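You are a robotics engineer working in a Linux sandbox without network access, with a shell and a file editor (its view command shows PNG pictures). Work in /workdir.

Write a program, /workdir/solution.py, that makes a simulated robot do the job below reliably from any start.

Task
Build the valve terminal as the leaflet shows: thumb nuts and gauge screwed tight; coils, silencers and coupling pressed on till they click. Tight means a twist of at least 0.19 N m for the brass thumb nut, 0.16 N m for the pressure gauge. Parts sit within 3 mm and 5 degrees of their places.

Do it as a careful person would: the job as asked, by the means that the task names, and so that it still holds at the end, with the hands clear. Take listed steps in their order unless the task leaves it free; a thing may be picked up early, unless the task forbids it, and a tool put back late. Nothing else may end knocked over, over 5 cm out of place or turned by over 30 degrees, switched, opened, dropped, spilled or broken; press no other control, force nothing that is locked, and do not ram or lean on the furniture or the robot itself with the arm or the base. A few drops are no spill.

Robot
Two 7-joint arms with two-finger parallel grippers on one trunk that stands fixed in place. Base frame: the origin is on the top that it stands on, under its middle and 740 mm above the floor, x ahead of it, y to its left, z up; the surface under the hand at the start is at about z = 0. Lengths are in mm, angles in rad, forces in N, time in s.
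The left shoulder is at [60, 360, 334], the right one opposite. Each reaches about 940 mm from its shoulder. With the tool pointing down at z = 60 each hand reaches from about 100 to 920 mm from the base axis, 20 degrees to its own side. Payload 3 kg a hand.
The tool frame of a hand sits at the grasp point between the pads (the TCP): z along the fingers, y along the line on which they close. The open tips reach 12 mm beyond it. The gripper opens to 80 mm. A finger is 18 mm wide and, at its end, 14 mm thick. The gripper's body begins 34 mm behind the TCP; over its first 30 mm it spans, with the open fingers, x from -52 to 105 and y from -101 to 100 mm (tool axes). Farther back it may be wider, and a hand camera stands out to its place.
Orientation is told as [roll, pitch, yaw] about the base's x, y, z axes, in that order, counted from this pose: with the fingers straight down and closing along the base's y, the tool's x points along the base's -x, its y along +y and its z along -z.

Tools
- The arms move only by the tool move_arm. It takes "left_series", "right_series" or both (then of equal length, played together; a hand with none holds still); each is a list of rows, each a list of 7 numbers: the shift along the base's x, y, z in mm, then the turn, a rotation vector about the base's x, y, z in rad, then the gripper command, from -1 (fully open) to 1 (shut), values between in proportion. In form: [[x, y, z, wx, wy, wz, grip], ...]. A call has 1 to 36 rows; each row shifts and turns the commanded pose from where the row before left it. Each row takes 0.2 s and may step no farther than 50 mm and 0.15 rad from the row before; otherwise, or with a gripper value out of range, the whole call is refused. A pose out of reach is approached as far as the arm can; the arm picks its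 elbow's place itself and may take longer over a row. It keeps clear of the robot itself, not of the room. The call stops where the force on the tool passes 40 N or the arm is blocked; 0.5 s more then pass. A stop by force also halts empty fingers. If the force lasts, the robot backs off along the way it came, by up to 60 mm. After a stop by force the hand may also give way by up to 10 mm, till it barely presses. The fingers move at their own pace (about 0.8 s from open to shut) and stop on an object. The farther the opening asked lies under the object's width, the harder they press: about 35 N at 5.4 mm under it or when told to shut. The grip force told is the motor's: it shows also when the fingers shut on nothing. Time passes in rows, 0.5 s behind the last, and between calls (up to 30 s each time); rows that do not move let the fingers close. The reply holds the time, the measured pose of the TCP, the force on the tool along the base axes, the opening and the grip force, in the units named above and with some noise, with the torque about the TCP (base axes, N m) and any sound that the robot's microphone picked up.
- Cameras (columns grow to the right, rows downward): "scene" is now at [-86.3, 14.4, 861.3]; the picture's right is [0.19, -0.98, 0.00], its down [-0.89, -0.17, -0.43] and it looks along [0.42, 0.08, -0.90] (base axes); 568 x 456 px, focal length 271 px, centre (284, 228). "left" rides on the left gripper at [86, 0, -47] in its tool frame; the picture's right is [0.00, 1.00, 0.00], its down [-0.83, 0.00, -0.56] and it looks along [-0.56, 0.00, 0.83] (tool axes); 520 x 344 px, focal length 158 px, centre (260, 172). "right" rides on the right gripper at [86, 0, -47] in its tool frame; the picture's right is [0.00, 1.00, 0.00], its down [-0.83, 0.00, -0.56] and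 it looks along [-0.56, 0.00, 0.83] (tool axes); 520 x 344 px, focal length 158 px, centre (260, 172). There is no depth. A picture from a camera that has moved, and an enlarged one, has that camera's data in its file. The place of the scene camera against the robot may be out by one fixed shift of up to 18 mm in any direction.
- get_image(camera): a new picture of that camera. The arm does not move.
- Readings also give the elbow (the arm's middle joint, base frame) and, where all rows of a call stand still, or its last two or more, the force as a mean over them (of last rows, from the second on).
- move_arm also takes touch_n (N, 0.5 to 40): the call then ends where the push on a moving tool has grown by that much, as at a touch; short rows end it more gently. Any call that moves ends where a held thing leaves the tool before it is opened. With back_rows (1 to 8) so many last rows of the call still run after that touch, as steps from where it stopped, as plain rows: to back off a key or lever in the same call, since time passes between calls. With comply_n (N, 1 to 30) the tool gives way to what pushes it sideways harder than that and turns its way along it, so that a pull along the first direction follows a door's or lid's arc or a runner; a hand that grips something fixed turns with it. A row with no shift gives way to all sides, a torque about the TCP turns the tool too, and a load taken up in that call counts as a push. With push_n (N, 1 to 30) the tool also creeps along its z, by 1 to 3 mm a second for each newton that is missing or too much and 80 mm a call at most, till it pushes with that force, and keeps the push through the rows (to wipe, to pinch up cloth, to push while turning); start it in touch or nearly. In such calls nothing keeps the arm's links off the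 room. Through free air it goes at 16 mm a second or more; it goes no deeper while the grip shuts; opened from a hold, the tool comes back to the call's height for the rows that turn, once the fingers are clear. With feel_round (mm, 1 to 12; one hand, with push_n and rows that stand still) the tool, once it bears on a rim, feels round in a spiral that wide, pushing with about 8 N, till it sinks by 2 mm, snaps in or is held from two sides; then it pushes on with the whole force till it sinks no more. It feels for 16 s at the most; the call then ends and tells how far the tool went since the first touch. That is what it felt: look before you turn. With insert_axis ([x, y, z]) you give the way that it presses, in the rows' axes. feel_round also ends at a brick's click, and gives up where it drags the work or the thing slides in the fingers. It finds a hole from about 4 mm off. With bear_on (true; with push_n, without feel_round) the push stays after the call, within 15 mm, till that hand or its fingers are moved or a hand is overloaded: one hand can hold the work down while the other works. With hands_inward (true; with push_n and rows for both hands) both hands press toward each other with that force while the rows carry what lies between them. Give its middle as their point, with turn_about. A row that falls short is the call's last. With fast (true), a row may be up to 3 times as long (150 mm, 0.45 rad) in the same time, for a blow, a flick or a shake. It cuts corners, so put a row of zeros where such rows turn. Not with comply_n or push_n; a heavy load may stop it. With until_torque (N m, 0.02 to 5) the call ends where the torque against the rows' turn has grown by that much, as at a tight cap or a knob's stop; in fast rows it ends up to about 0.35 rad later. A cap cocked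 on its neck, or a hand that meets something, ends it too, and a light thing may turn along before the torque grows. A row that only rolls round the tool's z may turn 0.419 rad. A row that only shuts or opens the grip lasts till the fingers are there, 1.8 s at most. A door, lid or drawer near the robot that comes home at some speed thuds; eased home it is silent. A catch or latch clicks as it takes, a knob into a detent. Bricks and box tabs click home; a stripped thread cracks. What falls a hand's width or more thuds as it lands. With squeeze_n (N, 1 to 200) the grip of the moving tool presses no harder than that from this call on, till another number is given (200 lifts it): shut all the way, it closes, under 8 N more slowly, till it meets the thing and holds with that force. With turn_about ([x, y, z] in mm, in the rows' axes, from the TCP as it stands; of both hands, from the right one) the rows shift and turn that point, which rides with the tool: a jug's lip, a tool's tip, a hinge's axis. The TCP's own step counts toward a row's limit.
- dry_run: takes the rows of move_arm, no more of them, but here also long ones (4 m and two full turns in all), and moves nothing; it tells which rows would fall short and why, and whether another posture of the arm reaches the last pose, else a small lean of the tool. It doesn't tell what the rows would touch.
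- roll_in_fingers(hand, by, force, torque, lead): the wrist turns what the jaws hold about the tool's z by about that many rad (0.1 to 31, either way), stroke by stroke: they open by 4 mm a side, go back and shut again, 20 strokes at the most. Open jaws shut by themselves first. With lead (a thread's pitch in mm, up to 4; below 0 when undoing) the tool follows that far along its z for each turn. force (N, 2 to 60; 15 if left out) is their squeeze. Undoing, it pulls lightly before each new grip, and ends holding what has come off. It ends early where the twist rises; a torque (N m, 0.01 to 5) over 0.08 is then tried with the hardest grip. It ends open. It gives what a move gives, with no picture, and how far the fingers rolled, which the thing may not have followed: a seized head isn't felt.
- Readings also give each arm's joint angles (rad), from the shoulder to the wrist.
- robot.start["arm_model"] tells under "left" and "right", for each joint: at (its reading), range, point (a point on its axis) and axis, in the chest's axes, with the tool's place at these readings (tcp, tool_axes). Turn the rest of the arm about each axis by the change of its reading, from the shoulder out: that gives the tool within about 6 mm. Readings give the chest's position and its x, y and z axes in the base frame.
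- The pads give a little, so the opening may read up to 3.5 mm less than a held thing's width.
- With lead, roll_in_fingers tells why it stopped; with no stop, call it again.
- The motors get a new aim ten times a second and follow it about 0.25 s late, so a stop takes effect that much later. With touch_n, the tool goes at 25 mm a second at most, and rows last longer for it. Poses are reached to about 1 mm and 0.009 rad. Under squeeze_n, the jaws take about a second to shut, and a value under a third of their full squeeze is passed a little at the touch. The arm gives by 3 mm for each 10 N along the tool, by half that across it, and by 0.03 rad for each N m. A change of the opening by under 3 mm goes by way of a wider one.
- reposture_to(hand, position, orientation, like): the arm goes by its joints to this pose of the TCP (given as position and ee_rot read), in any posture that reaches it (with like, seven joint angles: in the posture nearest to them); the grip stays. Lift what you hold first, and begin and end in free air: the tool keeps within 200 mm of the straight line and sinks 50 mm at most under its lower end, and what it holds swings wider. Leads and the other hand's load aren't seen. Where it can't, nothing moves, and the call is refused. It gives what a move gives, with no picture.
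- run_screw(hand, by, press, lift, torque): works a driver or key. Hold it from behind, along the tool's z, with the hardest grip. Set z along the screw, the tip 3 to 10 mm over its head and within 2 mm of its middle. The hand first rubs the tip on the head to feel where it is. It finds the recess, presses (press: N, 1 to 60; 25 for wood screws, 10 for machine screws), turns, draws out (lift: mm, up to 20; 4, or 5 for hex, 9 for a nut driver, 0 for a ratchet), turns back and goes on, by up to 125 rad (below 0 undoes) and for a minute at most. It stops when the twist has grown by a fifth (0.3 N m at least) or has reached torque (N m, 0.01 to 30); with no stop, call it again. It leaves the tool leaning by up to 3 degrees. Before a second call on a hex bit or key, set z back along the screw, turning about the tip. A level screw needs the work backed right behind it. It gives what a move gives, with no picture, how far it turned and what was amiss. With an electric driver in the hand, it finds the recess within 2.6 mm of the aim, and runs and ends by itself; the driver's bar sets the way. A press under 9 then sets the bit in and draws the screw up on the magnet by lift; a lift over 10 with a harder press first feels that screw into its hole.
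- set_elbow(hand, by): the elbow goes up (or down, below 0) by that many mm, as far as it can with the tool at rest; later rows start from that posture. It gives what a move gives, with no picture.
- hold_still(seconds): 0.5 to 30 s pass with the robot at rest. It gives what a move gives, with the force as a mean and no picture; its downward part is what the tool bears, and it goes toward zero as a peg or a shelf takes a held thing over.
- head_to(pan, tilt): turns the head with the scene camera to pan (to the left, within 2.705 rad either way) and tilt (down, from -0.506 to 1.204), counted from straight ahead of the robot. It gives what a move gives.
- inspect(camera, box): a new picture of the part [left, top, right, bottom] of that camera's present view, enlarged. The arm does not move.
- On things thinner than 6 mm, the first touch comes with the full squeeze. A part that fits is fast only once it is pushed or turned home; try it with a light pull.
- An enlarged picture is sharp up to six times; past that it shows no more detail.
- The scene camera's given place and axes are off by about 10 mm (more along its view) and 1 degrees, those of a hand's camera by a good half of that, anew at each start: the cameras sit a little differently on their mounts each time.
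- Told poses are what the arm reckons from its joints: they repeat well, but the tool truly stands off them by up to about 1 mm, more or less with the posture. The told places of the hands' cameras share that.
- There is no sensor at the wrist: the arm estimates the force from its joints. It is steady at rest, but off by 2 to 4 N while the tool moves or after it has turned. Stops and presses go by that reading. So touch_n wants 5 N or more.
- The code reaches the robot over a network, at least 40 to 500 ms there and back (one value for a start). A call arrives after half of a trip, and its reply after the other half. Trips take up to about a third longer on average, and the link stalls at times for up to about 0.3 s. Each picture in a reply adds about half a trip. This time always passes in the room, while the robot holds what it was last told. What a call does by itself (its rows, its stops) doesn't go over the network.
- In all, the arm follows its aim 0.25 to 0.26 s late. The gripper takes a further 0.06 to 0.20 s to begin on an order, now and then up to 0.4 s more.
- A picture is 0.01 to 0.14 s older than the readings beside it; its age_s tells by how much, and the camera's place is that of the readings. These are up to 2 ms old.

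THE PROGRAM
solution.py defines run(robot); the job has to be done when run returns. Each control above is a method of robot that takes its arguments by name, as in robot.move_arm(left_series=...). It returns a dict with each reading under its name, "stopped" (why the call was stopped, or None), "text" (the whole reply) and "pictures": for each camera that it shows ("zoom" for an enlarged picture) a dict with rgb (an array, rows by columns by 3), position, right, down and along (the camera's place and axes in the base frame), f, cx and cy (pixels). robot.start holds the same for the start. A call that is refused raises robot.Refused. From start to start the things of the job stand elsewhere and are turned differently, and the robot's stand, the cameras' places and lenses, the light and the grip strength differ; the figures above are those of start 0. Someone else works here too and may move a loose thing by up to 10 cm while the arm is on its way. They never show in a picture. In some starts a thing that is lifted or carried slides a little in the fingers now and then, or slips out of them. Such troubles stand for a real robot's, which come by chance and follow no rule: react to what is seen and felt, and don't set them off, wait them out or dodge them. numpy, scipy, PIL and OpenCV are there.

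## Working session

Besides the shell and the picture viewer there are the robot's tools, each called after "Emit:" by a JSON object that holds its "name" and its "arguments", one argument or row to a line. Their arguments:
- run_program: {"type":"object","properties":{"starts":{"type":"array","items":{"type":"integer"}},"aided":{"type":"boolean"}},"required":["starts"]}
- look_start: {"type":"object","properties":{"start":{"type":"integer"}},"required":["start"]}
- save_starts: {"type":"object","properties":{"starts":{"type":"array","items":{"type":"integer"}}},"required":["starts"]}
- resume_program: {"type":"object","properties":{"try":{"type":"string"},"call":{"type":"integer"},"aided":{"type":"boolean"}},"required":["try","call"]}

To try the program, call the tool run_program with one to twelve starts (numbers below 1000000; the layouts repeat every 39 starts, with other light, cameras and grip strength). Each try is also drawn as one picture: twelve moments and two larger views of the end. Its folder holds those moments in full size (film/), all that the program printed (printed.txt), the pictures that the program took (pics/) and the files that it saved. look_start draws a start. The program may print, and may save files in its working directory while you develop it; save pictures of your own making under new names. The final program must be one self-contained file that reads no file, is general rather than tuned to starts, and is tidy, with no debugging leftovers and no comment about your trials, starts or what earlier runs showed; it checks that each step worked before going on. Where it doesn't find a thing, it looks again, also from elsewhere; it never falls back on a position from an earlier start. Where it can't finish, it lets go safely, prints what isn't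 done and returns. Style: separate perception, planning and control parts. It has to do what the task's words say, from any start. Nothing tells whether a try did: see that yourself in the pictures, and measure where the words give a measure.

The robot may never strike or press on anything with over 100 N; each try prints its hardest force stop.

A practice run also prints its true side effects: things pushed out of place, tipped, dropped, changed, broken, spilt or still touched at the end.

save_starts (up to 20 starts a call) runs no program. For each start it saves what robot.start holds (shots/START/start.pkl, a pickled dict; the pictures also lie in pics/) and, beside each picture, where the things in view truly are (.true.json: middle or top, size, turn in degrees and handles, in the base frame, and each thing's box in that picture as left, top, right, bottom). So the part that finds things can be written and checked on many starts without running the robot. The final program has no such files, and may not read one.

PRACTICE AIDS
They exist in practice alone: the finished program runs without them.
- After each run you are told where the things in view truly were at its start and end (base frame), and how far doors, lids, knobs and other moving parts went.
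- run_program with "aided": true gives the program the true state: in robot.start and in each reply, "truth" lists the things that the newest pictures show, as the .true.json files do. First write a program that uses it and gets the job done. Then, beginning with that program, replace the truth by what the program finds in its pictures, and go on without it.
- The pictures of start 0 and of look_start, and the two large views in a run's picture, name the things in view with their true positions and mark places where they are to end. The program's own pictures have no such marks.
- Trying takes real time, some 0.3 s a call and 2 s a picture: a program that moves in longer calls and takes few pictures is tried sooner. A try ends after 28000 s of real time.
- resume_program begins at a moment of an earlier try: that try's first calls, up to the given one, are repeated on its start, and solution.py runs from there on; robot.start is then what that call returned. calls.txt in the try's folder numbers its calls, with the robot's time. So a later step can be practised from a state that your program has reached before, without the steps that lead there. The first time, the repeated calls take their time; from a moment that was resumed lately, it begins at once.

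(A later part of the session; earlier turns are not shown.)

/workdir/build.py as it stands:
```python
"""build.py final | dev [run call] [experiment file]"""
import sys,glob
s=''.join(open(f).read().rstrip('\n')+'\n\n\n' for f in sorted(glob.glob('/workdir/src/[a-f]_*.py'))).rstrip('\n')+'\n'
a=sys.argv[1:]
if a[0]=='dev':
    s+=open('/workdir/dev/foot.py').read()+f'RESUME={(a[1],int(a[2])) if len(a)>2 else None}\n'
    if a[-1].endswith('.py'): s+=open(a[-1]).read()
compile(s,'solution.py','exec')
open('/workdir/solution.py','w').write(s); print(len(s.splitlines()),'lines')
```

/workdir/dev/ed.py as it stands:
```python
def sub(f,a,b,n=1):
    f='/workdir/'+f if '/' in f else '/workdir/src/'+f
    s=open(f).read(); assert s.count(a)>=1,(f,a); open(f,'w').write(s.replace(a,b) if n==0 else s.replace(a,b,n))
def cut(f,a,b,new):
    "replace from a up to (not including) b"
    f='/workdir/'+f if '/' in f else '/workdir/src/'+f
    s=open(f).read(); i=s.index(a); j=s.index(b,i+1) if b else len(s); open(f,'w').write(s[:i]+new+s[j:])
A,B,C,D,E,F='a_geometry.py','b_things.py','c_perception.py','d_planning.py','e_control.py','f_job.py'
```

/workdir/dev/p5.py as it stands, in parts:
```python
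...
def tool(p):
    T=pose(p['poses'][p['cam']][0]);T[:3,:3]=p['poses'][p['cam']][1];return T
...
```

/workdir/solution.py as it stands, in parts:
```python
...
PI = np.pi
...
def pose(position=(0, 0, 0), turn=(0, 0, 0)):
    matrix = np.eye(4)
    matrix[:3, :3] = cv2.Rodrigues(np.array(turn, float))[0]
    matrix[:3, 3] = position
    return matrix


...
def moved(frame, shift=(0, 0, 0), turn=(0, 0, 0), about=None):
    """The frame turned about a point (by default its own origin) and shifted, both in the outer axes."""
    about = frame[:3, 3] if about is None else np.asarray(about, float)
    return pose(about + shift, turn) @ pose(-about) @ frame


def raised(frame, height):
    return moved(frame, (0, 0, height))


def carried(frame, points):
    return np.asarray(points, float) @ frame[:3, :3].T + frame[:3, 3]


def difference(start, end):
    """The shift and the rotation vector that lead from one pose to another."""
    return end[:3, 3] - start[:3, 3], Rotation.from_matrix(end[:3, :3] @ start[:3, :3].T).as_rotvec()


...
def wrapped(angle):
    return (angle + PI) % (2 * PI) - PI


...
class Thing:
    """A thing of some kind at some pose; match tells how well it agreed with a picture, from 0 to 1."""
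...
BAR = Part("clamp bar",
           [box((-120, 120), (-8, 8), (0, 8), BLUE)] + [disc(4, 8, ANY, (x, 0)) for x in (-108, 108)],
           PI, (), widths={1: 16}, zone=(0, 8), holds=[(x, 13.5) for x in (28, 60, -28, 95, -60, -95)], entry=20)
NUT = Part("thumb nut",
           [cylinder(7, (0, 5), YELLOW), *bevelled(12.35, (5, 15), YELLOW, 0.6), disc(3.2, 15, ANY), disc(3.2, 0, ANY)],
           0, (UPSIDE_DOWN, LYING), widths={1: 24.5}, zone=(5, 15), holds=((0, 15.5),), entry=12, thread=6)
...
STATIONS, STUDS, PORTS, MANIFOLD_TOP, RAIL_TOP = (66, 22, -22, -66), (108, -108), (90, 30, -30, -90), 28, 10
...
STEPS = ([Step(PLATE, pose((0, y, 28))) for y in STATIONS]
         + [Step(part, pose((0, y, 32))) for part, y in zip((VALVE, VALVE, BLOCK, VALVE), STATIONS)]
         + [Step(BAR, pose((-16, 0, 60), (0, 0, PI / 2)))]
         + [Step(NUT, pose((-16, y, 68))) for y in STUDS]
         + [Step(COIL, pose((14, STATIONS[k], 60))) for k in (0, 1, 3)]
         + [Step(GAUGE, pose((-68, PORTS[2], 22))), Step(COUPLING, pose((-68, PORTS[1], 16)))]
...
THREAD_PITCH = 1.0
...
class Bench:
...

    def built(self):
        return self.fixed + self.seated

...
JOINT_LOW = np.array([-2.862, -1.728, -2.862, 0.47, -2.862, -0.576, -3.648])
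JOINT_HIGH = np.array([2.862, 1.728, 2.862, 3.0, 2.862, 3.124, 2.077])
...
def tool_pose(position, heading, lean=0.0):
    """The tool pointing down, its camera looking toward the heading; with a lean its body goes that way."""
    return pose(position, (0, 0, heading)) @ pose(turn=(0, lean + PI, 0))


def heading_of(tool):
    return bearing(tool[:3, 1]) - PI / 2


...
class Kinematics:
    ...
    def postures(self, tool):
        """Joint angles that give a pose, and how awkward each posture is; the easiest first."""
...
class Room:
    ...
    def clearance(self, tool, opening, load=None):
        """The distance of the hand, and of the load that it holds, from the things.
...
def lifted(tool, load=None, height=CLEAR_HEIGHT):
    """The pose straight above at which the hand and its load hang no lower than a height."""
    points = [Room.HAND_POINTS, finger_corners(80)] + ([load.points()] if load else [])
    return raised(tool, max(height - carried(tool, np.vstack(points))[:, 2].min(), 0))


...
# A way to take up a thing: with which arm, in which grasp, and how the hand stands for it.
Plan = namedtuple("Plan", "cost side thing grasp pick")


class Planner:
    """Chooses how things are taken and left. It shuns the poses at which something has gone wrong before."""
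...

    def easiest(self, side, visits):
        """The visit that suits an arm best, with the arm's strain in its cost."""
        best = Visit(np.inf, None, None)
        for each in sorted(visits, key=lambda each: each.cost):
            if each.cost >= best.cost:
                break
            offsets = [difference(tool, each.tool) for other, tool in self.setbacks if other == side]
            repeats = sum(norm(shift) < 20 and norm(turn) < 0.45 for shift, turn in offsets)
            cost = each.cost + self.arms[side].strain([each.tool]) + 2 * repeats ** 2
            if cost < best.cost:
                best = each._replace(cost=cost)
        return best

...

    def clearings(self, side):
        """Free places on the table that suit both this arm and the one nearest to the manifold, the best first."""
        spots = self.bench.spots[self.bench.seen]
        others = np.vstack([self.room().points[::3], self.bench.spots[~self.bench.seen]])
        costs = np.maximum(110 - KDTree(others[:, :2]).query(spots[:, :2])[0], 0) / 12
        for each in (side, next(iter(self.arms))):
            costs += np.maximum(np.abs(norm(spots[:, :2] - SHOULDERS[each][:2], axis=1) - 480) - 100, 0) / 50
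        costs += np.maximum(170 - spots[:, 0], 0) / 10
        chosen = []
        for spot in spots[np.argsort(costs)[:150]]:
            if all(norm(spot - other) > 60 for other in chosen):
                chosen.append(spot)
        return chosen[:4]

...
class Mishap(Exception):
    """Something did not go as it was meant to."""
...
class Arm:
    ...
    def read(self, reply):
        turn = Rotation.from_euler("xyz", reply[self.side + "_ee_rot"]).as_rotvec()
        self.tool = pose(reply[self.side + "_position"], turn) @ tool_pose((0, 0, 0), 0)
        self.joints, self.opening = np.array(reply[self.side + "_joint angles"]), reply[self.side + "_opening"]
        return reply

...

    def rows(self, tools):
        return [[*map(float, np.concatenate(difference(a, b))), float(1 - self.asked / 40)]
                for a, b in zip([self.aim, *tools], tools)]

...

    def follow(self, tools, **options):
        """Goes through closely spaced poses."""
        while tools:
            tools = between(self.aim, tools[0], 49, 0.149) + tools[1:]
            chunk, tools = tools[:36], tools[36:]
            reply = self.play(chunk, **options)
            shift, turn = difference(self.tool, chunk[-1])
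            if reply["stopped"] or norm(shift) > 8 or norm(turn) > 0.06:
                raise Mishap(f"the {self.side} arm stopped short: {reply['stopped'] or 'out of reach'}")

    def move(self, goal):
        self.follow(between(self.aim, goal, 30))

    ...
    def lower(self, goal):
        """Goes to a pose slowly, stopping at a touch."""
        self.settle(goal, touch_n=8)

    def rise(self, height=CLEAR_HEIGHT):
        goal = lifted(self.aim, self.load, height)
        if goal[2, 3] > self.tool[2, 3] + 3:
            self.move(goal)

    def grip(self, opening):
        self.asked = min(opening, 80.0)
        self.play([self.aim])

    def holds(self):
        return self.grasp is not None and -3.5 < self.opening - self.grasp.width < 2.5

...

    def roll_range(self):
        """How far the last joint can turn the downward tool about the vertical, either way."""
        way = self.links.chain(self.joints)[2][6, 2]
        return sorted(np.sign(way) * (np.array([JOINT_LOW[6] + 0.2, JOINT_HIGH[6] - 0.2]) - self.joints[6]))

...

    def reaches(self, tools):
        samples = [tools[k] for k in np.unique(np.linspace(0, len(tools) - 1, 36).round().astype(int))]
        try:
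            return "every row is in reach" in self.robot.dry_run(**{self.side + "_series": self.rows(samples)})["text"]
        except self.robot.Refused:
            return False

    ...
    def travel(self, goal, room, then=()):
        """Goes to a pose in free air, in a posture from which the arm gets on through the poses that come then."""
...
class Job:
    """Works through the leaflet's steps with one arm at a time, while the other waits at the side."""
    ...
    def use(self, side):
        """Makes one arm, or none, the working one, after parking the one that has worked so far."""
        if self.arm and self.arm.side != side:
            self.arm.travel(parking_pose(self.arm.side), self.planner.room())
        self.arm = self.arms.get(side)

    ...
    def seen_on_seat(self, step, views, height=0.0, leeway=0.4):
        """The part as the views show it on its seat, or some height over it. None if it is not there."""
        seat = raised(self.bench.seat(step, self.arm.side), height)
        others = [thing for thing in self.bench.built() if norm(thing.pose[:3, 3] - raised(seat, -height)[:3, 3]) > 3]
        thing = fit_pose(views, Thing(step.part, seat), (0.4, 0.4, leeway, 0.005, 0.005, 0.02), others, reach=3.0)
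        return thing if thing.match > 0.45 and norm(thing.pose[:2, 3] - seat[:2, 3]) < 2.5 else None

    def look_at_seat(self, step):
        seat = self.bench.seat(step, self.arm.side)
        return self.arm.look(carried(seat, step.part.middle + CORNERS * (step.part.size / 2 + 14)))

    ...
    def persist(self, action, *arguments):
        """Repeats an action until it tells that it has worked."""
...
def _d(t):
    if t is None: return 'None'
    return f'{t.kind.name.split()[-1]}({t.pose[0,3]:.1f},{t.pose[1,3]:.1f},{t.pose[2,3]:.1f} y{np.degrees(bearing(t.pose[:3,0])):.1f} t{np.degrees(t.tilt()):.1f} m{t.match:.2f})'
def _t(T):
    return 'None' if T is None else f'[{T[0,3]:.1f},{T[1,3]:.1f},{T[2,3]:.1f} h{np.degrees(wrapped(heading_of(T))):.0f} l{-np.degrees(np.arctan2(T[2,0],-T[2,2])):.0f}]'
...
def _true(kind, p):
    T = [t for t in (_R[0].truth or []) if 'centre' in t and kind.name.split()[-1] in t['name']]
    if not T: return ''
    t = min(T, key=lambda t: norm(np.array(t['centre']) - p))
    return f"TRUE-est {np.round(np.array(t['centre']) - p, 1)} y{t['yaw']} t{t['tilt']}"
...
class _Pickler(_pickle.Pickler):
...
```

```bash
cd /workdir/dev && cat > p8.py <<'EOF'
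from ed import *
sub(D,'''Plan = namedtuple("Plan", "cost side thing grasp pick")
''','''Plan = namedtuple("Plan", "cost side thing grasp pick")
# A way to turn a part on its seat: with which arm, from which pose of the tool, with which opening, by which angle.
Stroke = namedtuple("Stroke", "cost side tool opening angle")
''')
sub(D,'''    def easiest(self, side, visits):''','''    def misgiving(self, side, tool):
        offsets = [difference(other, tool) for each, other in self.setbacks if each == side]
        return 2 * sum(norm(shift) < 20 and norm(turn) < 0.45 for shift, turn in offsets) ** 2

    def easiest(self, side, visits):''')
sub(D,'''            offsets = [difference(tool, each.tool) for other, tool in self.setbacks if other == side]
            repeats = sum(norm(shift) < 20 and norm(turn) < 0.45 for shift, turn in offsets)
            cost = each.cost + self.arms[side].strain([each.tool]) + 2 * repeats ** 2
''','''            cost = each.cost + self.arms[side].strain([each.tool]) + self.misgiving(side, each.tool)
''')
sub(D,'''    def clearings(self, side):''','''    def stroke(self, step, busy):
        """The best way to turn the part of a step about its thread. None if there is none."""
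        part, strokes, notch = step.part, [], PI / 16
        room = self.room(without=self.bench.on_seat(step))
        for (side, arm), play in itertools.product(self.arms.items(), (4, 2.5)):
            place, opening = carried(self.bench.seat(step, side), (0, 0, part.holds[0][1])), part.widths[1] + 2 * play
            near, tools = room.near(place, 300, MANIFOLD_TOP + 1), [tool_pose(place, k * notch) for k in range(32)]
            barred = np.array([k * notch for k, tool in enumerate(tools) if near.clearance(tool, opening) < 1.5])
            for middle in tools:
                for joints, strain in itertools.islice(zip(*arm.postures(middle)), 1):
                    free = np.abs(wrapped(barred - heading_of(middle))).min(initial=PI) - notch
                    half = min(free, joints[6] - JOINT_LOW[6] - 0.4, JOINT_HIGH[6] - joints[6] - 0.4, 2.2)
                    if half > 0.15:
                        start = moved(middle, turn=(0, 0, half))
                        cost = strain + part.thread / half - play / 3 + (side != busy) + self.misgiving(side, start)
                        strokes.append(Stroke(cost, side, start, opening, 2 * half))
        return min(strokes, key=lambda stroke: stroke.cost, default=None)

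    def clearings(self, side):''')
sub(C,'''    def built(self):''','''    def on_seat(self, step):
        seat = self.frame @ step.seat
        return next((thing for thing in self.seated
                     if thing.kind is step.part and norm(thing.pose[:2, 3] - seat[:2, 3]) < 8), None)

    def built(self):''')
cut(E,'    def rows(self, tools):','    def follow(','''    def rows(self, tools, openings=()):
        return [[*map(float, np.concatenate(difference(a, b))), float(1 - opening / 40)]
                for a, b, opening in zip([self.aim, *tools], tools, [*openings] + [self.asked] * len(tools))]

    def play(self, tools, openings=(), **options):
        """One call of move_arm. Its rows count from the commanded pose, which lies within a notch of the tool."""
        reply = self.read(self.robot.move_arm(**{self.side + "_series": self.rows(tools, openings)}, **options))
        slack = np.clip(np.concatenate(difference(self.tool, tools[-1])), -self.NOTCH, self.NOTCH)
        self.aim = self.tool if reply["stopped"] else moved(self.tool, slack[:3], slack[3:])
        return reply

''')
cut(E,'    def roll_range(self):','    def reaches(','''    def rolled(self, angle, sink=0.0, pace=0.41):
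        count = int(abs(angle) / pace) + 1
        return [moved(self.aim, (0, 0, -sink * k / count), (0, 0, angle * k / count)) for k in range(1, count + 1)]

    def screw(self, angle, torque, pace=0.41):
        """Turns what the fingers hold down its thread. Gives how far it turned, and whether the torque stopped it."""
        before = heading_of(self.tool)
        stopped = self.play(self.rolled(-angle, angle / (2 * PI) * THREAD_PITCH, pace), until_torque=torque)["stopped"]
        if stopped and "torque" not in stopped:
            raise Mishap(f"the {self.side} arm stopped short: {stopped}")
        return angle / 2 + wrapped(before - heading_of(self.tool) - angle / 2), bool(stopped)

    def regrip(self, angle, opening):
        """Opens the fingers, turns the tool back by an angle and shuts them again."""
        tools = [self.aim, *self.rolled(angle)]
        stopped = self.play(tools + tools[-1:] * 2, [opening] * (len(tools) + 1))["stopped"]
        if stopped:
            raise Mishap(f"the {self.side} arm stopped short: {stopped}")

    def twist(self):
        """The torque on the tool about the vertical, as a mean."""
        return self.read(self.robot.hold_still(seconds=0.6))[self.side + "_wrist_torque"][2]

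''')
EOF
python p8.py && cat > x2.py <<'EOF'
def experiment(robot):
    j=Job(robot); a=j.arm
    for x in j.arms.values(): x.read(robot.start); x.aim=x.tool
    s1,s2=STEPS[9:11]
    j.bench.seated.append(Thing(NUT,j.bench.seat(s1,a.side)))
    def see(step,h):
        v=j.look_at_seat(step); t=j.seen_on_seat(step,v,h,3); print('SEE',_d(t),_true(NUT,np.array([0,0,0.])+j.bench.seat(step,a.side)[:3,3]),_true(BAR,np.zeros(3))); return v
    def begin(step,h):
        st=j.planner.stroke(step,a.side); print(st.cost,st.side,_t(st.tool),st.opening,st.angle)
        j.use(st.side); a.asked=st.opening
        a.travel(lifted(st.tool),j.planner.room(),[moved(st.tool,turn=(0,0,-st.angle*k/3)) for k in range(4)])
        see(step,h); a.move(raised(st.tool,h+14)); a.lower(raised(st.tool,h)); see(step,h); a.grip(0)
        return st
    def down(step,st,h,to):
        while h>to+0.01:
            ang=min(st.angle,(h-to)*2*PI)
            t,stop=a.screw(ang,0.25); h-=t/2/PI; print('H',h,stop); see(step,h)
            if stop: break
            if h>to+0.01: a.regrip(t,st.opening)
        return h,t
    st=begin(s1,6); h1,t=down(s1,st,6,0.6); a.grip(st.opening); a.rise(); see(s1,h1)
    j.persist(j.put_on,s2); a=j.arm
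    st=begin(s2,6); h2,t=down(s2,st,6,0.4); a.regrip(t,st.opening)
    with open(f'state_{robot.n}.pkl', 'wb') as f: _Pickler(f).dump(j.__dict__)
    robot.limit=1e9
    z=a.twist()
    for k in range(21):
        a.play(a.rolled(-0.2,0.03)); h2-=0.2/2/PI; w=a.twist()-z; print('TW',round(h2,3),round(w,3))
        if w>0.6: break
    see(s2,0); a.grip(st.opening); print('open',a.twist()-z); a.rise(); see(s2,0)
EOF
cd .. && cp runs/014_start3/state_448.pkl runs/014_start3/state_472.pkl && python build.py dev 014_start3 472 dev/x2.py && python - <<'EOF'
import re
s=open('solution.py').read()
g={'__name__':'x'}; exec(s,g)
d=g['_restore']('runs/014_start3/state_448.pkl',None)
import time
b=d['bench']; T=g['Thing']; S=g['STEPS']
for k in range(9,15):
    b.seated.append(T(S[k].part,b.seat(S[k],'left')))
    if S[k].part.thread:
        t=time.time(); st=d['planner'].stroke(S[k],'left'); print(st.cost,st.side,g['_t'](st.tool),st.opening,st.angle,time.time()-t)
EOF
```

```text
1898 lines
1.6566631711206041 left [339.3,9.0,83.5 h36 l0] 32.5 4.4 0.30423688888549805
1.5196865595370193 left [338.7,-207.0,83.5 h25 l0] 32.5 4.4 0.319927453994751
0.9423395574308111 left [286.9,-128.9,58.0 h-113 l0] 44 1.9634954084936198 0.3768117427825928
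```

```bash
cd /workdir && tail -3 runs/014_start3/calls.txt
```

```text
470 652.5 s move_arm
471 653.3 s move_arm
472 653.4 s inspect
```

Emit:
{"name": "resume_program", "arguments": {
  "try": "runs/014_start3",
  "call": 472,
  "aided": true
}}

```text
start 3: the program ran to its end; ended at 731 s after 46 calls; force stops 0; side effects: none; picture: runs/015_start3/film.png
truly, at the start (base frame, mm): seal plate middle [276.0, 94.0, 12.0], turned -94.0 degrees; solenoid valve middle [249.0, 331.0, 26.0], turned 75.0 degrees; seal plate middle [275.0, 157.0, 12.0], turned -86.0 degrees; solenoid valve middle [189.0, 201.0, 26.0], turned 71.0 degrees; seal plate middle [281.0, 216.0, 12.0], turned -80.0 degrees; blanking block middle [497.0, 328.0, 14.0], turned 34.0 degrees; seal plate middle [275.0, 265.0, 12.0], turned -93.0 degrees; solenoid valve middle [413.0, 206.0, 26.0], turned 177.0 degrees; clamp bar middle [498.0, 35.0, 4.0], turned -97.0 degrees; brass thumb nut middle [444.0, -507.0, 8.0], turned -170.0 degrees; brass thumb nut middle [378.0, -321.0, 8.0], turned -84.0 degrees; valve coil middle [485.0, -164.0, 14.0], turned -63.0 degrees; valve coil middle [180.0, -35.0, 14.0], turned -132.0 degrees; valve coil middle [408.0, 96.0, 14.0], turned -10.0 degrees; pressure gauge middle [170.0, -98.0, 17.0], turned 105.0 degrees; silencer middle [483.0, -215.0, 23.0], turned 45.0 degrees
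truly, at the end (base frame, mm): solenoid valve middle [355.0, -166.0, 58.0], turned -90.0 degrees; solenoid valve middle [355.0, -78.0, 58.0], turned -90.0 degrees; seal plate middle [355.0, -166.0, 30.0], turned -90.0 degrees; blanking block middle [355.0, -122.0, 46.0], turned -90.0 degrees; seal plate middle [355.0, -122.0, 30.0], turned 90.0 degrees; solenoid valve middle [355.0, -34.0, 58.0], turned -90.0 degrees; clamp bar middle [339.0, -100.0, 64.0], turned -90.0 degrees; brass thumb nut middle [339.0, -208.0, 81.0], turned -157.0 degrees; brass thumb nut middle [339.0, 8.0, 81.0], turned 60.0 degrees; valve coil middle [485.0, -164.0, 14.0], turned -63.0 degrees; valve coil middle [180.0, -35.0, 14.0], turned -132.0 degrees; valve coil middle [408.0, 96.0, 14.0], turned -10.0 degrees; pressure gauge middle [170.0, -98.0, 17.0], turned 105.0 degrees; silencer middle [483.0, -215.0, 23.0], turned 45.0 degrees; hose coupling middle [443.0, -282.0, 17.0], turned -147.0 degrees
~~~~~~~~~~~~~~~~~~~~~~~~~~~~~~~^^^^^^^
  File "solution.py", line 1891, in experiment
    st=begin(s2,6); h2,t=down(s2,st,6,0.4); a.regrip(t,st.opening)
  File "solution.py", line 1879, in begin
    a.travel(lifted(st.tool),j.planner.room(),[moved(st.tool,turn=(0,0,-st.angle*k/3)) for k in range(4)])
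    ~~~~~~~~^^^^^^^^^^^^^^^^^^^^^^^^^^^^^^^^^^^^^^^^^^^^^^^^^^^^^^^^^^^^^^^^^^^^^^^^^^^^^^^^^^^^^^^^^^^^^^
  File "solution.py", line 1474, in travel
    raise Mishap(f"the {self.side} arm finds no way to {goal[:3, 3].round()}")
<run_path>.Mishap: the right arm finds no way to [ 339. -207.  114.]
```

```bash
cd /workdir; cut -c1-330 runs/015_start3/out.txt | grep -v '^ *\(File\|~\)' | sed -n '1,22p;50,70p'
```

```text
1.6566631711206041 left [339.3,9.0,83.5 h36 l0] 32.5 4.4
  #473 t654  {left: 1} [338.4, 8.6, 114.5] [0.002, 0.023, -0.792] F [-1.0, -0.9, -1.1] T -0.24 o 32.7 q 
  #474 dry ok
  #475 t658  {left: 11} [340.1, 8.8, 114.2] [0.0, -0.004, 0.632] F [1.9, -1.2, -0.9] T -0.04 o 32.7 q [0.9, 0.1, -0.0, 2.6, -0.0, 0.4, 1.5]
  #476 inspect left [165, 141, 342, 258]
fit[seen_on_seat]: nut(339.3,9.0,74.0 y-0.2 t0.0 m1.00) -> nut(338.9,9.0,73.7 y-0.2 t0.1 m0.94)  TRUE-est [ 0.1 -1.  -0.2] y-87.0 t0
SEE nut(338.9,9.0,73.7 y-0.2 t0.1 m0.94) TRUE-est [-0.3 -1.  13. ] y-87.0 t0 TRUE-est [ 339. -100.   64.] y-90.0 t0
  #477 t658  {left: 1} [340.2, 8.6, 104.1] [0.0, -0.004, 0.628] F [2.9, -1.3, 1.0] T -0.01 o 32.7 q 
  #478 t660  {left: 4, touch_n: 8} [340.2, 8.6, 90.1] [0.0, -0.004, 0.628] F [-0.6, 0.2, -1.8] T 0.12 o 32.7 q 
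  #479 t661  {left: 1, touch_n: 8} [340.1, 7.8, 90.2] [0.0, -0.004, 0.628] F [-0.1, 0.6, -0.3] T -0.02 o 32.7 q 
  #480 t662  {left: 1, touch_n: 8} [340.1, 8.3, 90.0] [0.0, -0.004, 0.63] F [-0.4, -0.2, -1.1] T -0.17 o 32.7 q 
  #481 t662  {left: 1, touch_n: 8} [339.5, 9.1, 90.3] [0.0, -0.003, 0.628] F [-0.9, 0.0, -0.1] T -0.04 o 32.7 q 
  #482 inspect left [147, 158, 355, 296]
fit[seen_on_seat]: nut(339.3,9.0,74.0 y-0.2 t0.0 m1.00) -> nut(339.0,8.9,73.6 y-0.2 t0.1 m0.91)  TRUE-est [ 0.  -0.9 -0.1] y-87.0 t0
SEE nut(339.0,8.9,73.6 y-0.2 t0.1 m0.91) TRUE-est [-0.3 -1.  13. ] y-87.0 t0 TRUE-est [ 339. -100.   64.] y-90.0 t0
  #483 t664  {left: 1} [339.5, 8.6, 90.4] [-0.005, -0.009, 0.63] F [-1.3, -2.8, 0.7] T -0.09 o 24.1 q 
  #484 t668  {left: 11, until_torque: 0.25} [338.5, 8.2, 89.9] [-0.004, -0.009, -3.089] F [-2.5, 3.1, 0.2] T 0.12 o 24.1 q [0.3, 0.3, 0.6, 2.6, -0.4, 0.4, -1.9] stopped in row 11 (left hand): the torque grew by the amount asked; the commanded pose is now the measured one
H 5.408104199045515 True
  #485 inspect left [155, 170, 336, 291]
fit[seen_on_seat]: nut(339.3,9.0,73.4 y-0.2 t0.0 m1.00) -> nut(339.3,8.5,73.5 y-0.2 t0.0 m0.96)  TRUE-est [-0.3 -0.5 -0. ] y60.0 t0
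SEE nut(339.3,8.5,73.5 y-0.2 t0.0 m0.96) TRUE-est [-0.3 -1.  13. ] y60.0 t0 TRUE-est [ 339. -100.   64.] y-90.0 t0
  #486 t669  {left: 1} [338.5, 8.2, 89.9] [-0.004, -0.009, -3.089] F [-2.0, 3.7, 0.4] T 0.09 o 32.0 q 
fit[fetch]: nut(444.5,-506.1,-0.0 y162.5 t0.0 m0.93) -> nut(444.6,-506.0,-0.0 y162.1 t0.0 m0.97)  TRUE-est [-0.6 -1.   0.5] y-170.0 t0
  #503 t704  {right: 1} [444.7, -505.8, 34.8] [-0.002, -0.002, -0.263] F [2.1, -1.5, -0.2] T -0.07 o 42.6 q 
  #504 t706  {right: 5, touch_n: 8} [444.7, -505.6, 15.8] [-0.002, -0.002, -0.263] F [-1.0, 2.6, 0.5] T 0.0 o 42.6 q 
  #505 t707  {right: 1} [444.6, -505.6, 15.8] [-0.002, -0.002, -0.263] F [-1.2, 2.5, 0.6] T 0.0 o 23.8 q 
  #506 t708  {right: 5} [443.6, -505.4, 117.6] [-0.002, 0.0, -0.263] F [-1.3, 1.0, -2.2] T -0.06 o 23.8 q 
  #507 dry ok
  #508 t711  {right: 9} [339.2, -207.5, 117.1] [0.002, 0.002, 0.002] F [-0.3, 1.2, -0.8] T 0.01 o 23.8 q [0.1, -0.2, 0.4, 3.0, 0.2, 0.3, 0.3]
  #509 t712  {right: 1} [339.4, -207.1, 112.3] [0.0, 0.0, 0.002] F [-1.0, 1.0, 0.1] T 0.01 o 23.8 q 
  #510 inspect right [192, 194, 335, 289]
fit_load: nut(0.0,0.0,15.8 y-180.0 t179.9 m1.00) -> nut(0.1,0.1,15.8 y180.0 t179.9 m0.87) TRUE-est [-0.3  0.   0. ] y-155.0 t0 
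  #511 t713  {right: 1} [339.8, -206.9, 100.8] [0.002, -0.002, 0.002] F [-1.8, 0.7, 1.1] T -0.02 o 23.8 q 
  #512 t715  {right: 9, push_n: 8, comply_n: 3} [338.7, -207.4, 93.8] [0.0, -0.002, 0.002] F [-1.0, 1.2, 0.7] T -0.01 o 23.8 q [0.1, -0.1, 0.5, 3.0, 0.1, 0.2, 0.4]
  #513 t721  {right: 6, push_n: 10, feel_round: 3} [339.1, -207.8, 89.4] [-0.003, 0.002, 0.005] F [-2.4, 1.9, 1.1] T 0.09 o 23.8 q  the right tool went since the first touch: [0.1, 0.0, -0.1] stopped in row 6 (right hand): it sank and bears again, or is held from two sides; the commanded pose is now the measured one
  #514 t722  {right: 1} [339.1, -207.8, 89.3] [-0.005, 0.002, 0.003] F [-2.2, 1.8, 0.2] T 0.01 o 32.7 q 
  #515 t723  {right: 1} [339.2, -207.7, 114.0] [-0.003, 0.0, 0.003] F [-1.4, 2.0, -1.3] T 0.02 o 32.7 q 
  #516 inspect right [190, 155, 339, 253]
fit[seen_on_seat]: nut(339.6,-207.1,74.0 y0.1 t0.0 m1.00) -> nut(339.3,-207.2,73.8 y0.1 t0.0 m0.96)  TRUE-est [-0.3 -0.8 -0.3] y-157.0 t0
2.5196865595370195 left [338.7,-207.0,83.5 h25 l0] 32.5 4.4
  #517 dry ok
  #518 t731  {right: 34} [-247.3, -702.5, 322.0] [0.002, 0.0, -2.3] F [2.2, -1.4, -0.5] T -0.07 o 32.7 q [-1.4, -0.4, -0.8, 2.4, -0.3, 1.1, 0.2]
Traceback (most recent call last):
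```

```bash
cd /workdir/dev && cat > x2.py <<'EOF'
def experiment(robot):
    j=Job(robot)
    for x in j.arms.values(): x.read(robot.start); x.aim=x.tool
    s1,s2=STEPS[9:11]
    j.bench.seated.append(Thing(NUT,j.bench.seat(s1,j.arm.side)))
    def see(step,h):
        v=j.look_at_seat(step); t=j.seen_on_seat(step,v,h,3); print('SEE',_d(t),_true(NUT,np.array([0,0,7.5])+j.bench.seat(step,j.arm.side)[:3,3]),_true(BAR,np.zeros(3))); return v
    def begin(step,h):
        st=j.planner.stroke(step,j.arm.side); print(st.cost,st.side,_t(st.tool),st.opening,st.angle)
        j.use(st.side); a=j.arm; a.asked=st.opening
        a.travel(lifted(st.tool),j.planner.room(),[moved(st.tool,turn=(0,0,-st.angle*k/3)) for k in range(4)])
        see(step,h); a.move(raised(st.tool,h+14)); a.lower(raised(st.tool,h)); see(step,h); a.grip(0)
        return st
    def down(step,st,h,to):
        a=j.arm
        while h>to+0.01:
            ang=min(st.angle,(h-to)*2*PI)
            t,stop=a.screw(ang,0.45); h-=t/2/PI; print('H',h,stop); see(step,h)
            if stop and t<0.5: break
            if h>to+0.01: a.regrip(t,st.opening)
        return h,t
    st=begin(s1,6); h1,t=down(s1,st,6,0.6); a=j.arm; a.grip(st.opening); a.rise(); see(s1,h1)
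    j.persist(j.put_on,s2); robot.limit=1e9
    st=begin(s2,6); a=j.arm; h2,t=down(s2,st,6,0.5); a.regrip(t,st.opening)
    with open(f'state_{robot.n}.pkl', 'wb') as f: _Pickler(f).dump(j.__dict__)
    z=a.twist()
    for k in range(21):
        a.play(a.rolled(-0.2,0.03)); h2-=0.2/2/PI; w=a.twist()-z; print('TW',round(h2,3),round(w,3))
        if w>0.6: break
    see(s2,0); a.grip(st.opening); print('open',a.twist()-z); a.rise(); see(s2,0)
EOF
cd .. && python build.py dev 014_start3 472 dev/x2.py
```

```text
1898 lines
```

Emit:
{"name": "resume_program", "arguments": {
  "try": "runs/014_start3",
  "call": 472,
  "aided": true
}}

```text
start 3: the program ran to its end; ended at 914 s after 148 calls; force stops 0; side effects: none; picture: runs/016_start3/film.png
truly, at the start (base frame, mm): seal plate middle [276.0, 94.0, 12.0], turned -94.0 degrees; solenoid valve middle [249.0, 331.0, 26.0], turned 75.0 degrees; seal plate middle [275.0, 157.0, 12.0], turned -86.0 degrees; solenoid valve middle [189.0, 201.0, 26.0], turned 71.0 degrees; seal plate middle [281.0, 216.0, 12.0], turned -80.0 degrees; blanking block middle [497.0, 328.0, 14.0], turned 34.0 degrees; seal plate middle [275.0, 265.0, 12.0], turned -93.0 degrees; solenoid valve middle [413.0, 206.0, 26.0], turned 177.0 degrees; clamp bar middle [498.0, 35.0, 4.0], turned -97.0 degrees; brass thumb nut middle [444.0, -507.0, 8.0], turned -170.0 degrees; brass thumb nut middle [378.0, -321.0, 8.0], turned -84.0 degrees; valve coil middle [485.0, -164.0, 14.0], turned -63.0 degrees; valve coil middle [180.0, -35.0, 14.0], turned -132.0 degrees; valve coil middle [408.0, 96.0, 14.0], turned -10.0 degrees; pressure gauge middle [170.0, -98.0, 17.0], turned 105.0 degrees; silencer middle [483.0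, -215.0, 23.0], turned 45.0 degrees
truly, at the end (base frame, mm): seal plate middle [355.0, -34.0, 30.0], turned -90.0 degrees; solenoid valve middle [355.0, -166.0, 57.0], turned -90.0 degrees; seal plate middle [355.0, -78.0, 30.0], turned -89.0 degrees; solenoid valve middle [355.0, -78.0, 58.0], turned -90.0 degrees; seal plate middle [355.0, -166.0, 30.0], turned -90.0 degrees; blanking block middle [355.0, -122.0, 46.0], turned -90.0 degrees; seal plate middle [355.0, -122.0, 30.0], turned 90.0 degrees; solenoid valve middle [355.0, -34.0, 58.0], turned -90.0 degrees; clamp bar middle [339.0, -100.0, 64.0], turned -90.0 degrees; brass thumb nut middle [339.0, -208.0, 75.0], turned -91.0 degrees; brass thumb nut middle [339.0, 8.0, 76.0], turned 125.0 degrees; valve coil middle [485.0, -164.0, 14.0], turned -63.0 degrees; valve coil middle [180.0, -35.0, 14.0], turned -132.0 degrees; valve coil middle [408.0, 96.0, 14.0], turned -10.0 degrees; pressure gauge middle [170.0, -98.0, 17.0], turned 105.0 degrees; silencer middle [483.0, -215.0, 23.0], turned 45.0 degrees
```

```bash
cd /workdir; grep -E "^(SEE|H |TW|open|==|trying)|until_torque" runs/016_start3/out.txt | sed -e 's/TRUE-est//g; s/stopped in row/ST/; s/the commanded.*//; s/until_torque: 0.45//' | cut -c1-190; ls runs/016_start3 | grep state
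```

```text
SEE nut(338.8,9.1,73.9 y-0.2 t0.1 m0.96)  [-0.3 -1.   5.5] y-87.0 t0  [ 339. -100.   64.] y-90.0 t0
SEE nut(339.0,9.1,73.4 y-0.2 t0.1 m0.95)  [-0.3 -1.   5.5] y-87.0 t0  [ 339. -100.   64.] y-90.0 t0
  #481 t665  {left: 11, } [338.3, 8.6, 88.6] [-0.004, -0.005, 2.503] F [-9.4, 4.5, -0.6] T 0.13 o 24.1 q [0.1, 0.3, 0.7, 2.5, -0.5, 0.4, -2.5]
H 5.298094025308545 False
SEE nut(338.9,8.6,73.4 y-0.2 t0.0 m0.98)  [-0.3 -1.   5.5] y20.0 t0  [ 339. -100.   64.] y-90.0 t0
  #484 t674  {left: 11, } [338.3, 8.6, 87.3] [-0.002, -0.005, 2.515] F [-9.7, 1.5, -0.1] T 0.22 o 23.8 q [0.1, 0.3, 0.7, 2.5, -0.5, 0.4, -2.5]
H 4.596348797117836 False
SEE nut(338.9,8.6,72.5 y-0.2 t0.0 m0.99)  [-0.3 -1.   4.5] y128.0 t0  [ 339. -100.   64.] y-90.0 t0
  #487 t682  {left: 11, } [338.2, 8.5, 86.2] [0.002, -0.002, 2.524] F [-10.0, 2.7, -0.1] T -0.05 o 24.1 q [0.1, 0.3, 0.7, 2.5, -0.5, 0.4, -2.5]
H 3.895241461935113 False
SEE nut(338.9,8.6,72.0 y-0.2 t0.0 m0.98)  [-0.3 -1.   3.5] y-125.0 t0  [ 339. -100.   64.] y-90.0 t0
  #490 t690  {left: 11, } [338.1, 8.7, 84.9] [-0.002, -0.007, 2.531] F [-9.9, 4.4, 0.6] T -0.06 o 23.8 q [0.1, 0.3, 0.7, 2.5, -0.5, 0.4, -2.5]
H 3.1933345323256175 False
SEE nut(338.9,8.5,71.2 y-0.2 t0.0 m0.97)  [-0.3 -1.   3.5] y-18.0 t0  [ 339. -100.   64.] y-90.0 t0
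  #493 t699  {left: 11, } [338.4, 8.6, 83.8] [0.0, -0.004, 2.536] F [-10.0, 3.0, -2.0] T 0.12 o 24.1 q [0.1, 0.3, 0.7, 2.5, -0.6, 0.4, -2.4]
H 2.490476811078186 False
SEE nut(338.8,8.4,70.7 y-0.2 t0.0 m0.97)  [-0.3 -1.   2.5] y89.0 t0  [ 339. -100.   64.] y-90.0 t0
  #496 t706  {left: 11, } [337.9, 8.8, 82.5] [-0.003, -0.005, 2.555] F [-9.3, 2.9, 0.9] T 0.02 o 23.8 q [0.1, 0.3, 0.7, 2.5, -0.6, 0.4, -2.4]
H 1.7885722687881418 False
SEE nut(338.9,8.5,69.8 y-0.2 t0.0 m0.97)  [-0.3 -1.   1.5] y-166.0 t0  [ 339. -100.   64.] y-90.0 t0
  #499 t714  {left: 11, } [338.0, 8.8, 81.7] [-0.003, -0.005, 2.566] F [-10.6, 3.6, -0.3] T 0.1 o 24.1 q [0.1, 0.3, 0.7, 2.5, -0.6, 0.4, -2.4]
H 1.0874647744533141 False
SEE nut(338.9,8.5,69.1 y-0.2 t0.0 m0.93)  [-0.3 -1.   1.5] y-58.0 t0  [ 339. -100.   64.] y-90.0 t0
  #502 t722  {left: 8, } [338.2, 7.5, 80.6] [0.002, -0.002, -2.379] F [-9.9, 0.6, 0.2] T 0.24 o 23.8 q 
H 0.5985407892750116 False
SEE nut(339.3,9.0,68.7 y-0.2 t0.0 m0.98)  [-0.3 -1.   0.5] y125.0 t0  [ 339. -100.   64.] y-90.0 t0
SEE nut(339.4,9.0,69.0 y-0.2 t0.0 m0.98)  [-0.3 -1.   0.5] y125.0 t0  [ 339. -100.   64.] y-90.0 t0
== put_on 10 thumb nut call 506 t725
SEE nut(338.6,-207.0,74.0 y-0.2 t0.0 m0.99)  [ 0.3 -1.   5.5] y-89.0 t0  [ 339. -100.   64.] y-90.0 t0
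SEE nut(338.6,-207.3,73.9 y-0.2 t0.0 m0.96)  [ 0.3 -1.   5.5] y-89.0 t0  [ 339. -100.   64.] y-90.0 t0
  #549 t808  {left: 11, } [339.1, -207.9, 88.5] [0.007, -0.003, 2.311] F [-1.7, -0.9, 0.6] T 0.25 o 23.8 q [0.3, 0.9, 1.0, 1.8, -1.0, 0.9, -2.3]
H 5.298099914094306 False
SEE nut(338.5,-207.2,72.8 y-0.2 t0.1 m0.98)  [ 0.3 -1.   4.5] y19.0 t0  [ 339. -100.   64.] y-90.0 t0
  #552 t817  {left: 11, } [339.2, -208.0, 86.8] [0.007, -0.002, 2.327] F [-2.9, 0.0, -1.0] T 0.15 o 23.8 q [0.3, 0.9, 1.0, 1.8, -1.0, 0.9, -2.3]
H 4.598426246667337 False
SEE nut(338.6,-207.1,72.1 y-0.2 t0.0 m0.98)  [ 0.3 -1.   4.5] y127.0 t0  [ 339. -100.   64.] y-90.0 t0
  #555 t825  {left: 11, } [339.0, -207.8, 86.1] [0.004, -0.003, 2.323] F [-3.4, -2.3, -1.2] T 0.19 o 23.8 q [0.3, 0.9, 1.0, 1.8, -1.0, 0.9, -2.3]
H 3.8979521890089877 False
SEE nut(338.5,-207.2,71.3 y-0.2 t0.1 m0.98)  [ 0.3 -1.   3.5] y-124.0 t0  [ 339. -100.   64.] y-90.0 t0
  #558 t833  {left: 11, } [338.9, -207.6, 85.2] [0.003, -0.005, 2.318] F [-1.2, 3.1, 3.0] T -0.1 o 24.1 q [0.3, 0.9, 1.0, 1.8, -1.0, 0.9, -2.3]
H 3.1965282946388576 False
SEE nut(338.5,-207.3,70.4 y-0.2 t0.1 m0.97)  [ 0.3 -1.   2.5] y-16.0 t0  [ 339. -100.   64.] y-90.0 t0
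  #561 t840  {left: 11, } [339.2, -208.1, 83.6] [0.005, -0.005, 2.323] F [-2.6, -2.8, -0.2] T 0.03 o 23.8 q [0.2, 1.0, 1.0, 1.8, -1.0, 0.9, -2.3]
H 2.494617227056515 False
SEE nut(338.5,-207.2,70.2 y-0.2 t0.0 m0.98)  [ 0.3 -1.   2.5] y90.0 t0  [ 339. -100.   64.] y-90.0 t0
  #564 t847  {left: 11, } [339.2, -208.2, 83.1] [0.003, -0.007, 2.333] F [-1.0, 1.1, -0.9] T -0.14 o 24.1 q [0.3, 1.0, 1.0, 1.8, -1.0, 0.9, -2.3]
H 1.7931907862076675 False
SEE nut(338.5,-207.3,69.3 y-0.2 t0.1 m0.98)  [ 0.3 -1.   1.5] y-161.0 t0  [ 339. -100.   64.] y-90.0 t0
  #567 t855  {left: 11, } [338.7, -207.6, 81.5] [0.005, -0.005, 2.347] F [-3.3, -0.5, 1.3] T 0.02 o 23.8 q [0.3, 0.9, 1.0, 1.8, -1.0, 0.9, -2.3]
H 1.0928835229398617 False
SEE nut(338.5,-207.3,68.5 y-0.2 t0.0 m0.95)  [ 0.3 -1.   0.5] y-57.0 t0  [ 339. -100.   64.] y-90.0 t0
  #570 t862  {left: 10, } [338.9, -207.9, 80.6] [0.005, -0.007, 3.023] F [-3.6, -1.2, 0.4] T 0.21 o 23.8 q [0.3, 0.9, 0.9, 1.8, -0.9, 0.9, -1.6]
H 0.4998443039596173 False
SEE nut(338.7,-207.3,68.0 y-0.2 t0.0 m0.97)  [ 0.3 -1.   0.5] y91.0 t0  [ 339. -100.   64.] y-90.0 t0
TW 0.468 0.01
TW 0.436 -0.09
TW 0.404 0.12
TW 0.373 0.16
TW 0.341 0.15
TW 0.309 0.18
TW 0.277 0.03
TW 0.245 0.15
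TW 0.213 0.21
TW 0.182 0.1
TW 0.15 0.09
TW 0.118 0.04
TW 0.086 0.11
TW 0.054 0.06
TW 0.022 0.3
TW -0.009 0.32
TW -0.041 0.29
TW -0.073 0.3
TW -0.105 0.04
TW -0.137 0.36
TW -0.169 0.42
SEE nut(338.5,-207.3,67.6 y-0.2 t0.0 m1.00)  [ 0.3 -1.  -0.5] y-91.0 t0  [ 339. -100.   64.] y-90.0 t0
open 0.28
SEE nut(338.6,-207.6,67.9 y-0.2 t0.1 m0.97)  [ 0.3 -1.  -0.5] y-91.0 t0  [ 339. -100.   64.] y-90.0 t0
state_506.pkl
state_572.pkl
```

```bash
cd /workdir && grep -E "^  #(57[2-6]|60[0-9]|61[0-9]|62)" runs/016_start3/out.txt | cut -c1-170
```

```text
  #572 t867  {left: 13} [339.3, -207.7, 80.3] [0.005, -0.009, 0.469] F [2.5, -0.8, 2.2] T -0.04 o 24.1 q [0.9, 0.6, 0.3, 1.9, -0.3, 0.7, 1.8]
  #573 t868 hold_still {seconds: 0.6} [-246.9, -703.2, 317.5] [0.004, 0.001, -2.295] F [2.8, -2.3, -2.1] T -0.05 o 33.0 q [-1.6, -0.3, -0.7, 2.4, -0.2, 1.0, 0.2]
  #574 t869  {left: 1} [339.3, -207.8, 80.2] [0.005, -0.009, 0.267] F [4.3, -5.7, 0.4] T -0.05 o 24.1 q 
  #575 t870 hold_still {seconds: 0.6} [-246.9, -703.2, 317.5] [0.004, 0.001, -2.295] F [2.9, -2.6, -1.6] T -0.04 o 33.0 q [-1.6, -0.3, -0.7, 2.4, -0.2, 1.0, 0.2]
  #576 t871  {left: 1} [339.3, -207.8, 80.2] [0.005, -0.009, 0.064] F [1.6, -4.4, 0.2] T -0.13 o 24.1 q 
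  #600 t895  {left: 1} [339.2, -207.5, 80.1] [0.002, -0.007, -2.334] F [-3.0, -0.1, -0.7] T -0.01 o 23.8 q 
  #601 t896 hold_still {seconds: 0.6} [-246.9, -703.2, 317.5] [0.004, 0.001, -2.295] F [1.5, -2.9, -0.8] T -0.05 o 33.0 q [-1.6, -0.3, -0.7, 2.4, -0.2, 1.0, 0.2]
  #602 t897  {left: 1} [339.5, -207.4, 80.1] [0.004, -0.007, -2.533] F [-1.5, 2.1, 1.1] T 0.19 o 23.8 q 
  #603 t898 hold_still {seconds: 0.6} [-246.9, -703.2, 317.5] [0.004, 0.001, -2.295] F [0.9, -3.0, -0.9] T -0.02 o 33.0 q [-1.6, -0.3, -0.7, 2.4, -0.2, 1.0, 0.2]
  #604 t899  {left: 1} [339.6, -207.5, 80.2] [0.003, -0.007, -2.731] F [-0.8, 4.9, -0.2] T 0.38 o 23.8 q 
  #605 t900 hold_still {seconds: 0.6} [-246.9, -703.2, 317.5] [0.004, 0.001, -2.295] F [1.2, -2.6, -0.8] T 0.02 o 33.0 q [-1.6, -0.3, -0.7, 2.4, -0.2, 1.0, 0.2]
  #606 t901  {left: 1} [339.3, -207.7, 80.2] [0.004, -0.006, -2.922] F [-3.1, 0.1, -2.2] T 0.39 o 23.8 q 
  #607 t902 hold_still {seconds: 0.6} [-246.9, -703.2, 317.5] [0.004, 0.001, -2.295] F [1.6, -2.7, -0.7] T -0.02 o 33.0 q [-1.6, -0.3, -0.7, 2.4, -0.2, 1.0, 0.2]
  #608 t903  {left: 1} [340.1, -207.9, 80.3] [0.002, -0.007, -3.126] F [-2.1, 0.5, 0.5] T 0.46 o 24.1 q 
  #609 t904 hold_still {seconds: 0.6} [-246.9, -703.2, 317.5] [0.004, 0.001, -2.295] F [1.3, -2.6, -0.5] T -0.04 o 33.0 q [-1.6, -0.3, -0.7, 2.4, -0.2, 1.0, 0.2]
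  #610 t905  {left: 1} [338.9, -207.8, 80.4] [0.009, -0.006, 2.948] F [-1.8, -1.5, -0.3] T 0.04 o 23.8 q 
  #611 t907 hold_still {seconds: 0.6} [-246.9, -703.2, 317.5] [0.004, 0.001, -2.295] F [1.9, -2.7, -0.7] T -0.07 o 33.0 q [-1.6, -0.3, -0.7, 2.4, -0.2, 1.0, 0.2]
  #612 t907  {left: 1} [339.0, -207.8, 80.5] [0.007, -0.005, 2.759] F [-4.0, -3.8, -0.9] T 0.48 o 23.8 q 
  #613 t909 hold_still {seconds: 0.6} [-246.9, -703.2, 317.5] [0.004, 0.001, -2.295] F [1.6, -2.3, -0.9] T -0.13 o 33.0 q [-1.6, -0.3, -0.7, 2.4, -0.2, 1.0, 0.2]
  #614 t909  {left: 1} [338.7, -207.5, 80.5] [0.004, -0.007, 2.555] F [-4.8, 0.9, -0.2] T 0.41 o 24.1 q 
  #615 t911 hold_still {seconds: 0.6} [-246.9, -703.2, 317.5] [0.004, 0.001, -2.295] F [2.4, -2.7, -0.5] T -0.1 o 33.0 q [-1.6, -0.3, -0.7, 2.4, -0.2, 1.0, 0.2]
  #616 inspect left [130, 169, 353, 316]
  #617 t912  {left: 1} [339.2, -206.9, 80.4] [0.011, -0.002, 2.548] F [-3.4, 3.1, -0.5] T 0.19 o 32.0 q 
  #618 t913 hold_still {seconds: 0.6} [-246.9, -703.2, 317.5] [0.004, 0.001, -2.295] F [2.0, -2.3, -0.4] T -0.09 o 33.0 q [-1.6, -0.3, -0.7, 2.4, -0.2, 1.0, 0.2]
  #619 t914  {left: 2} [339.0, -206.8, 113.4] [0.009, -0.002, 2.548] F [-1.0, 2.3, -1.2] T -0.1 o 32.0 q 
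  #620 inspect left [160, 143, 336, 260]
```

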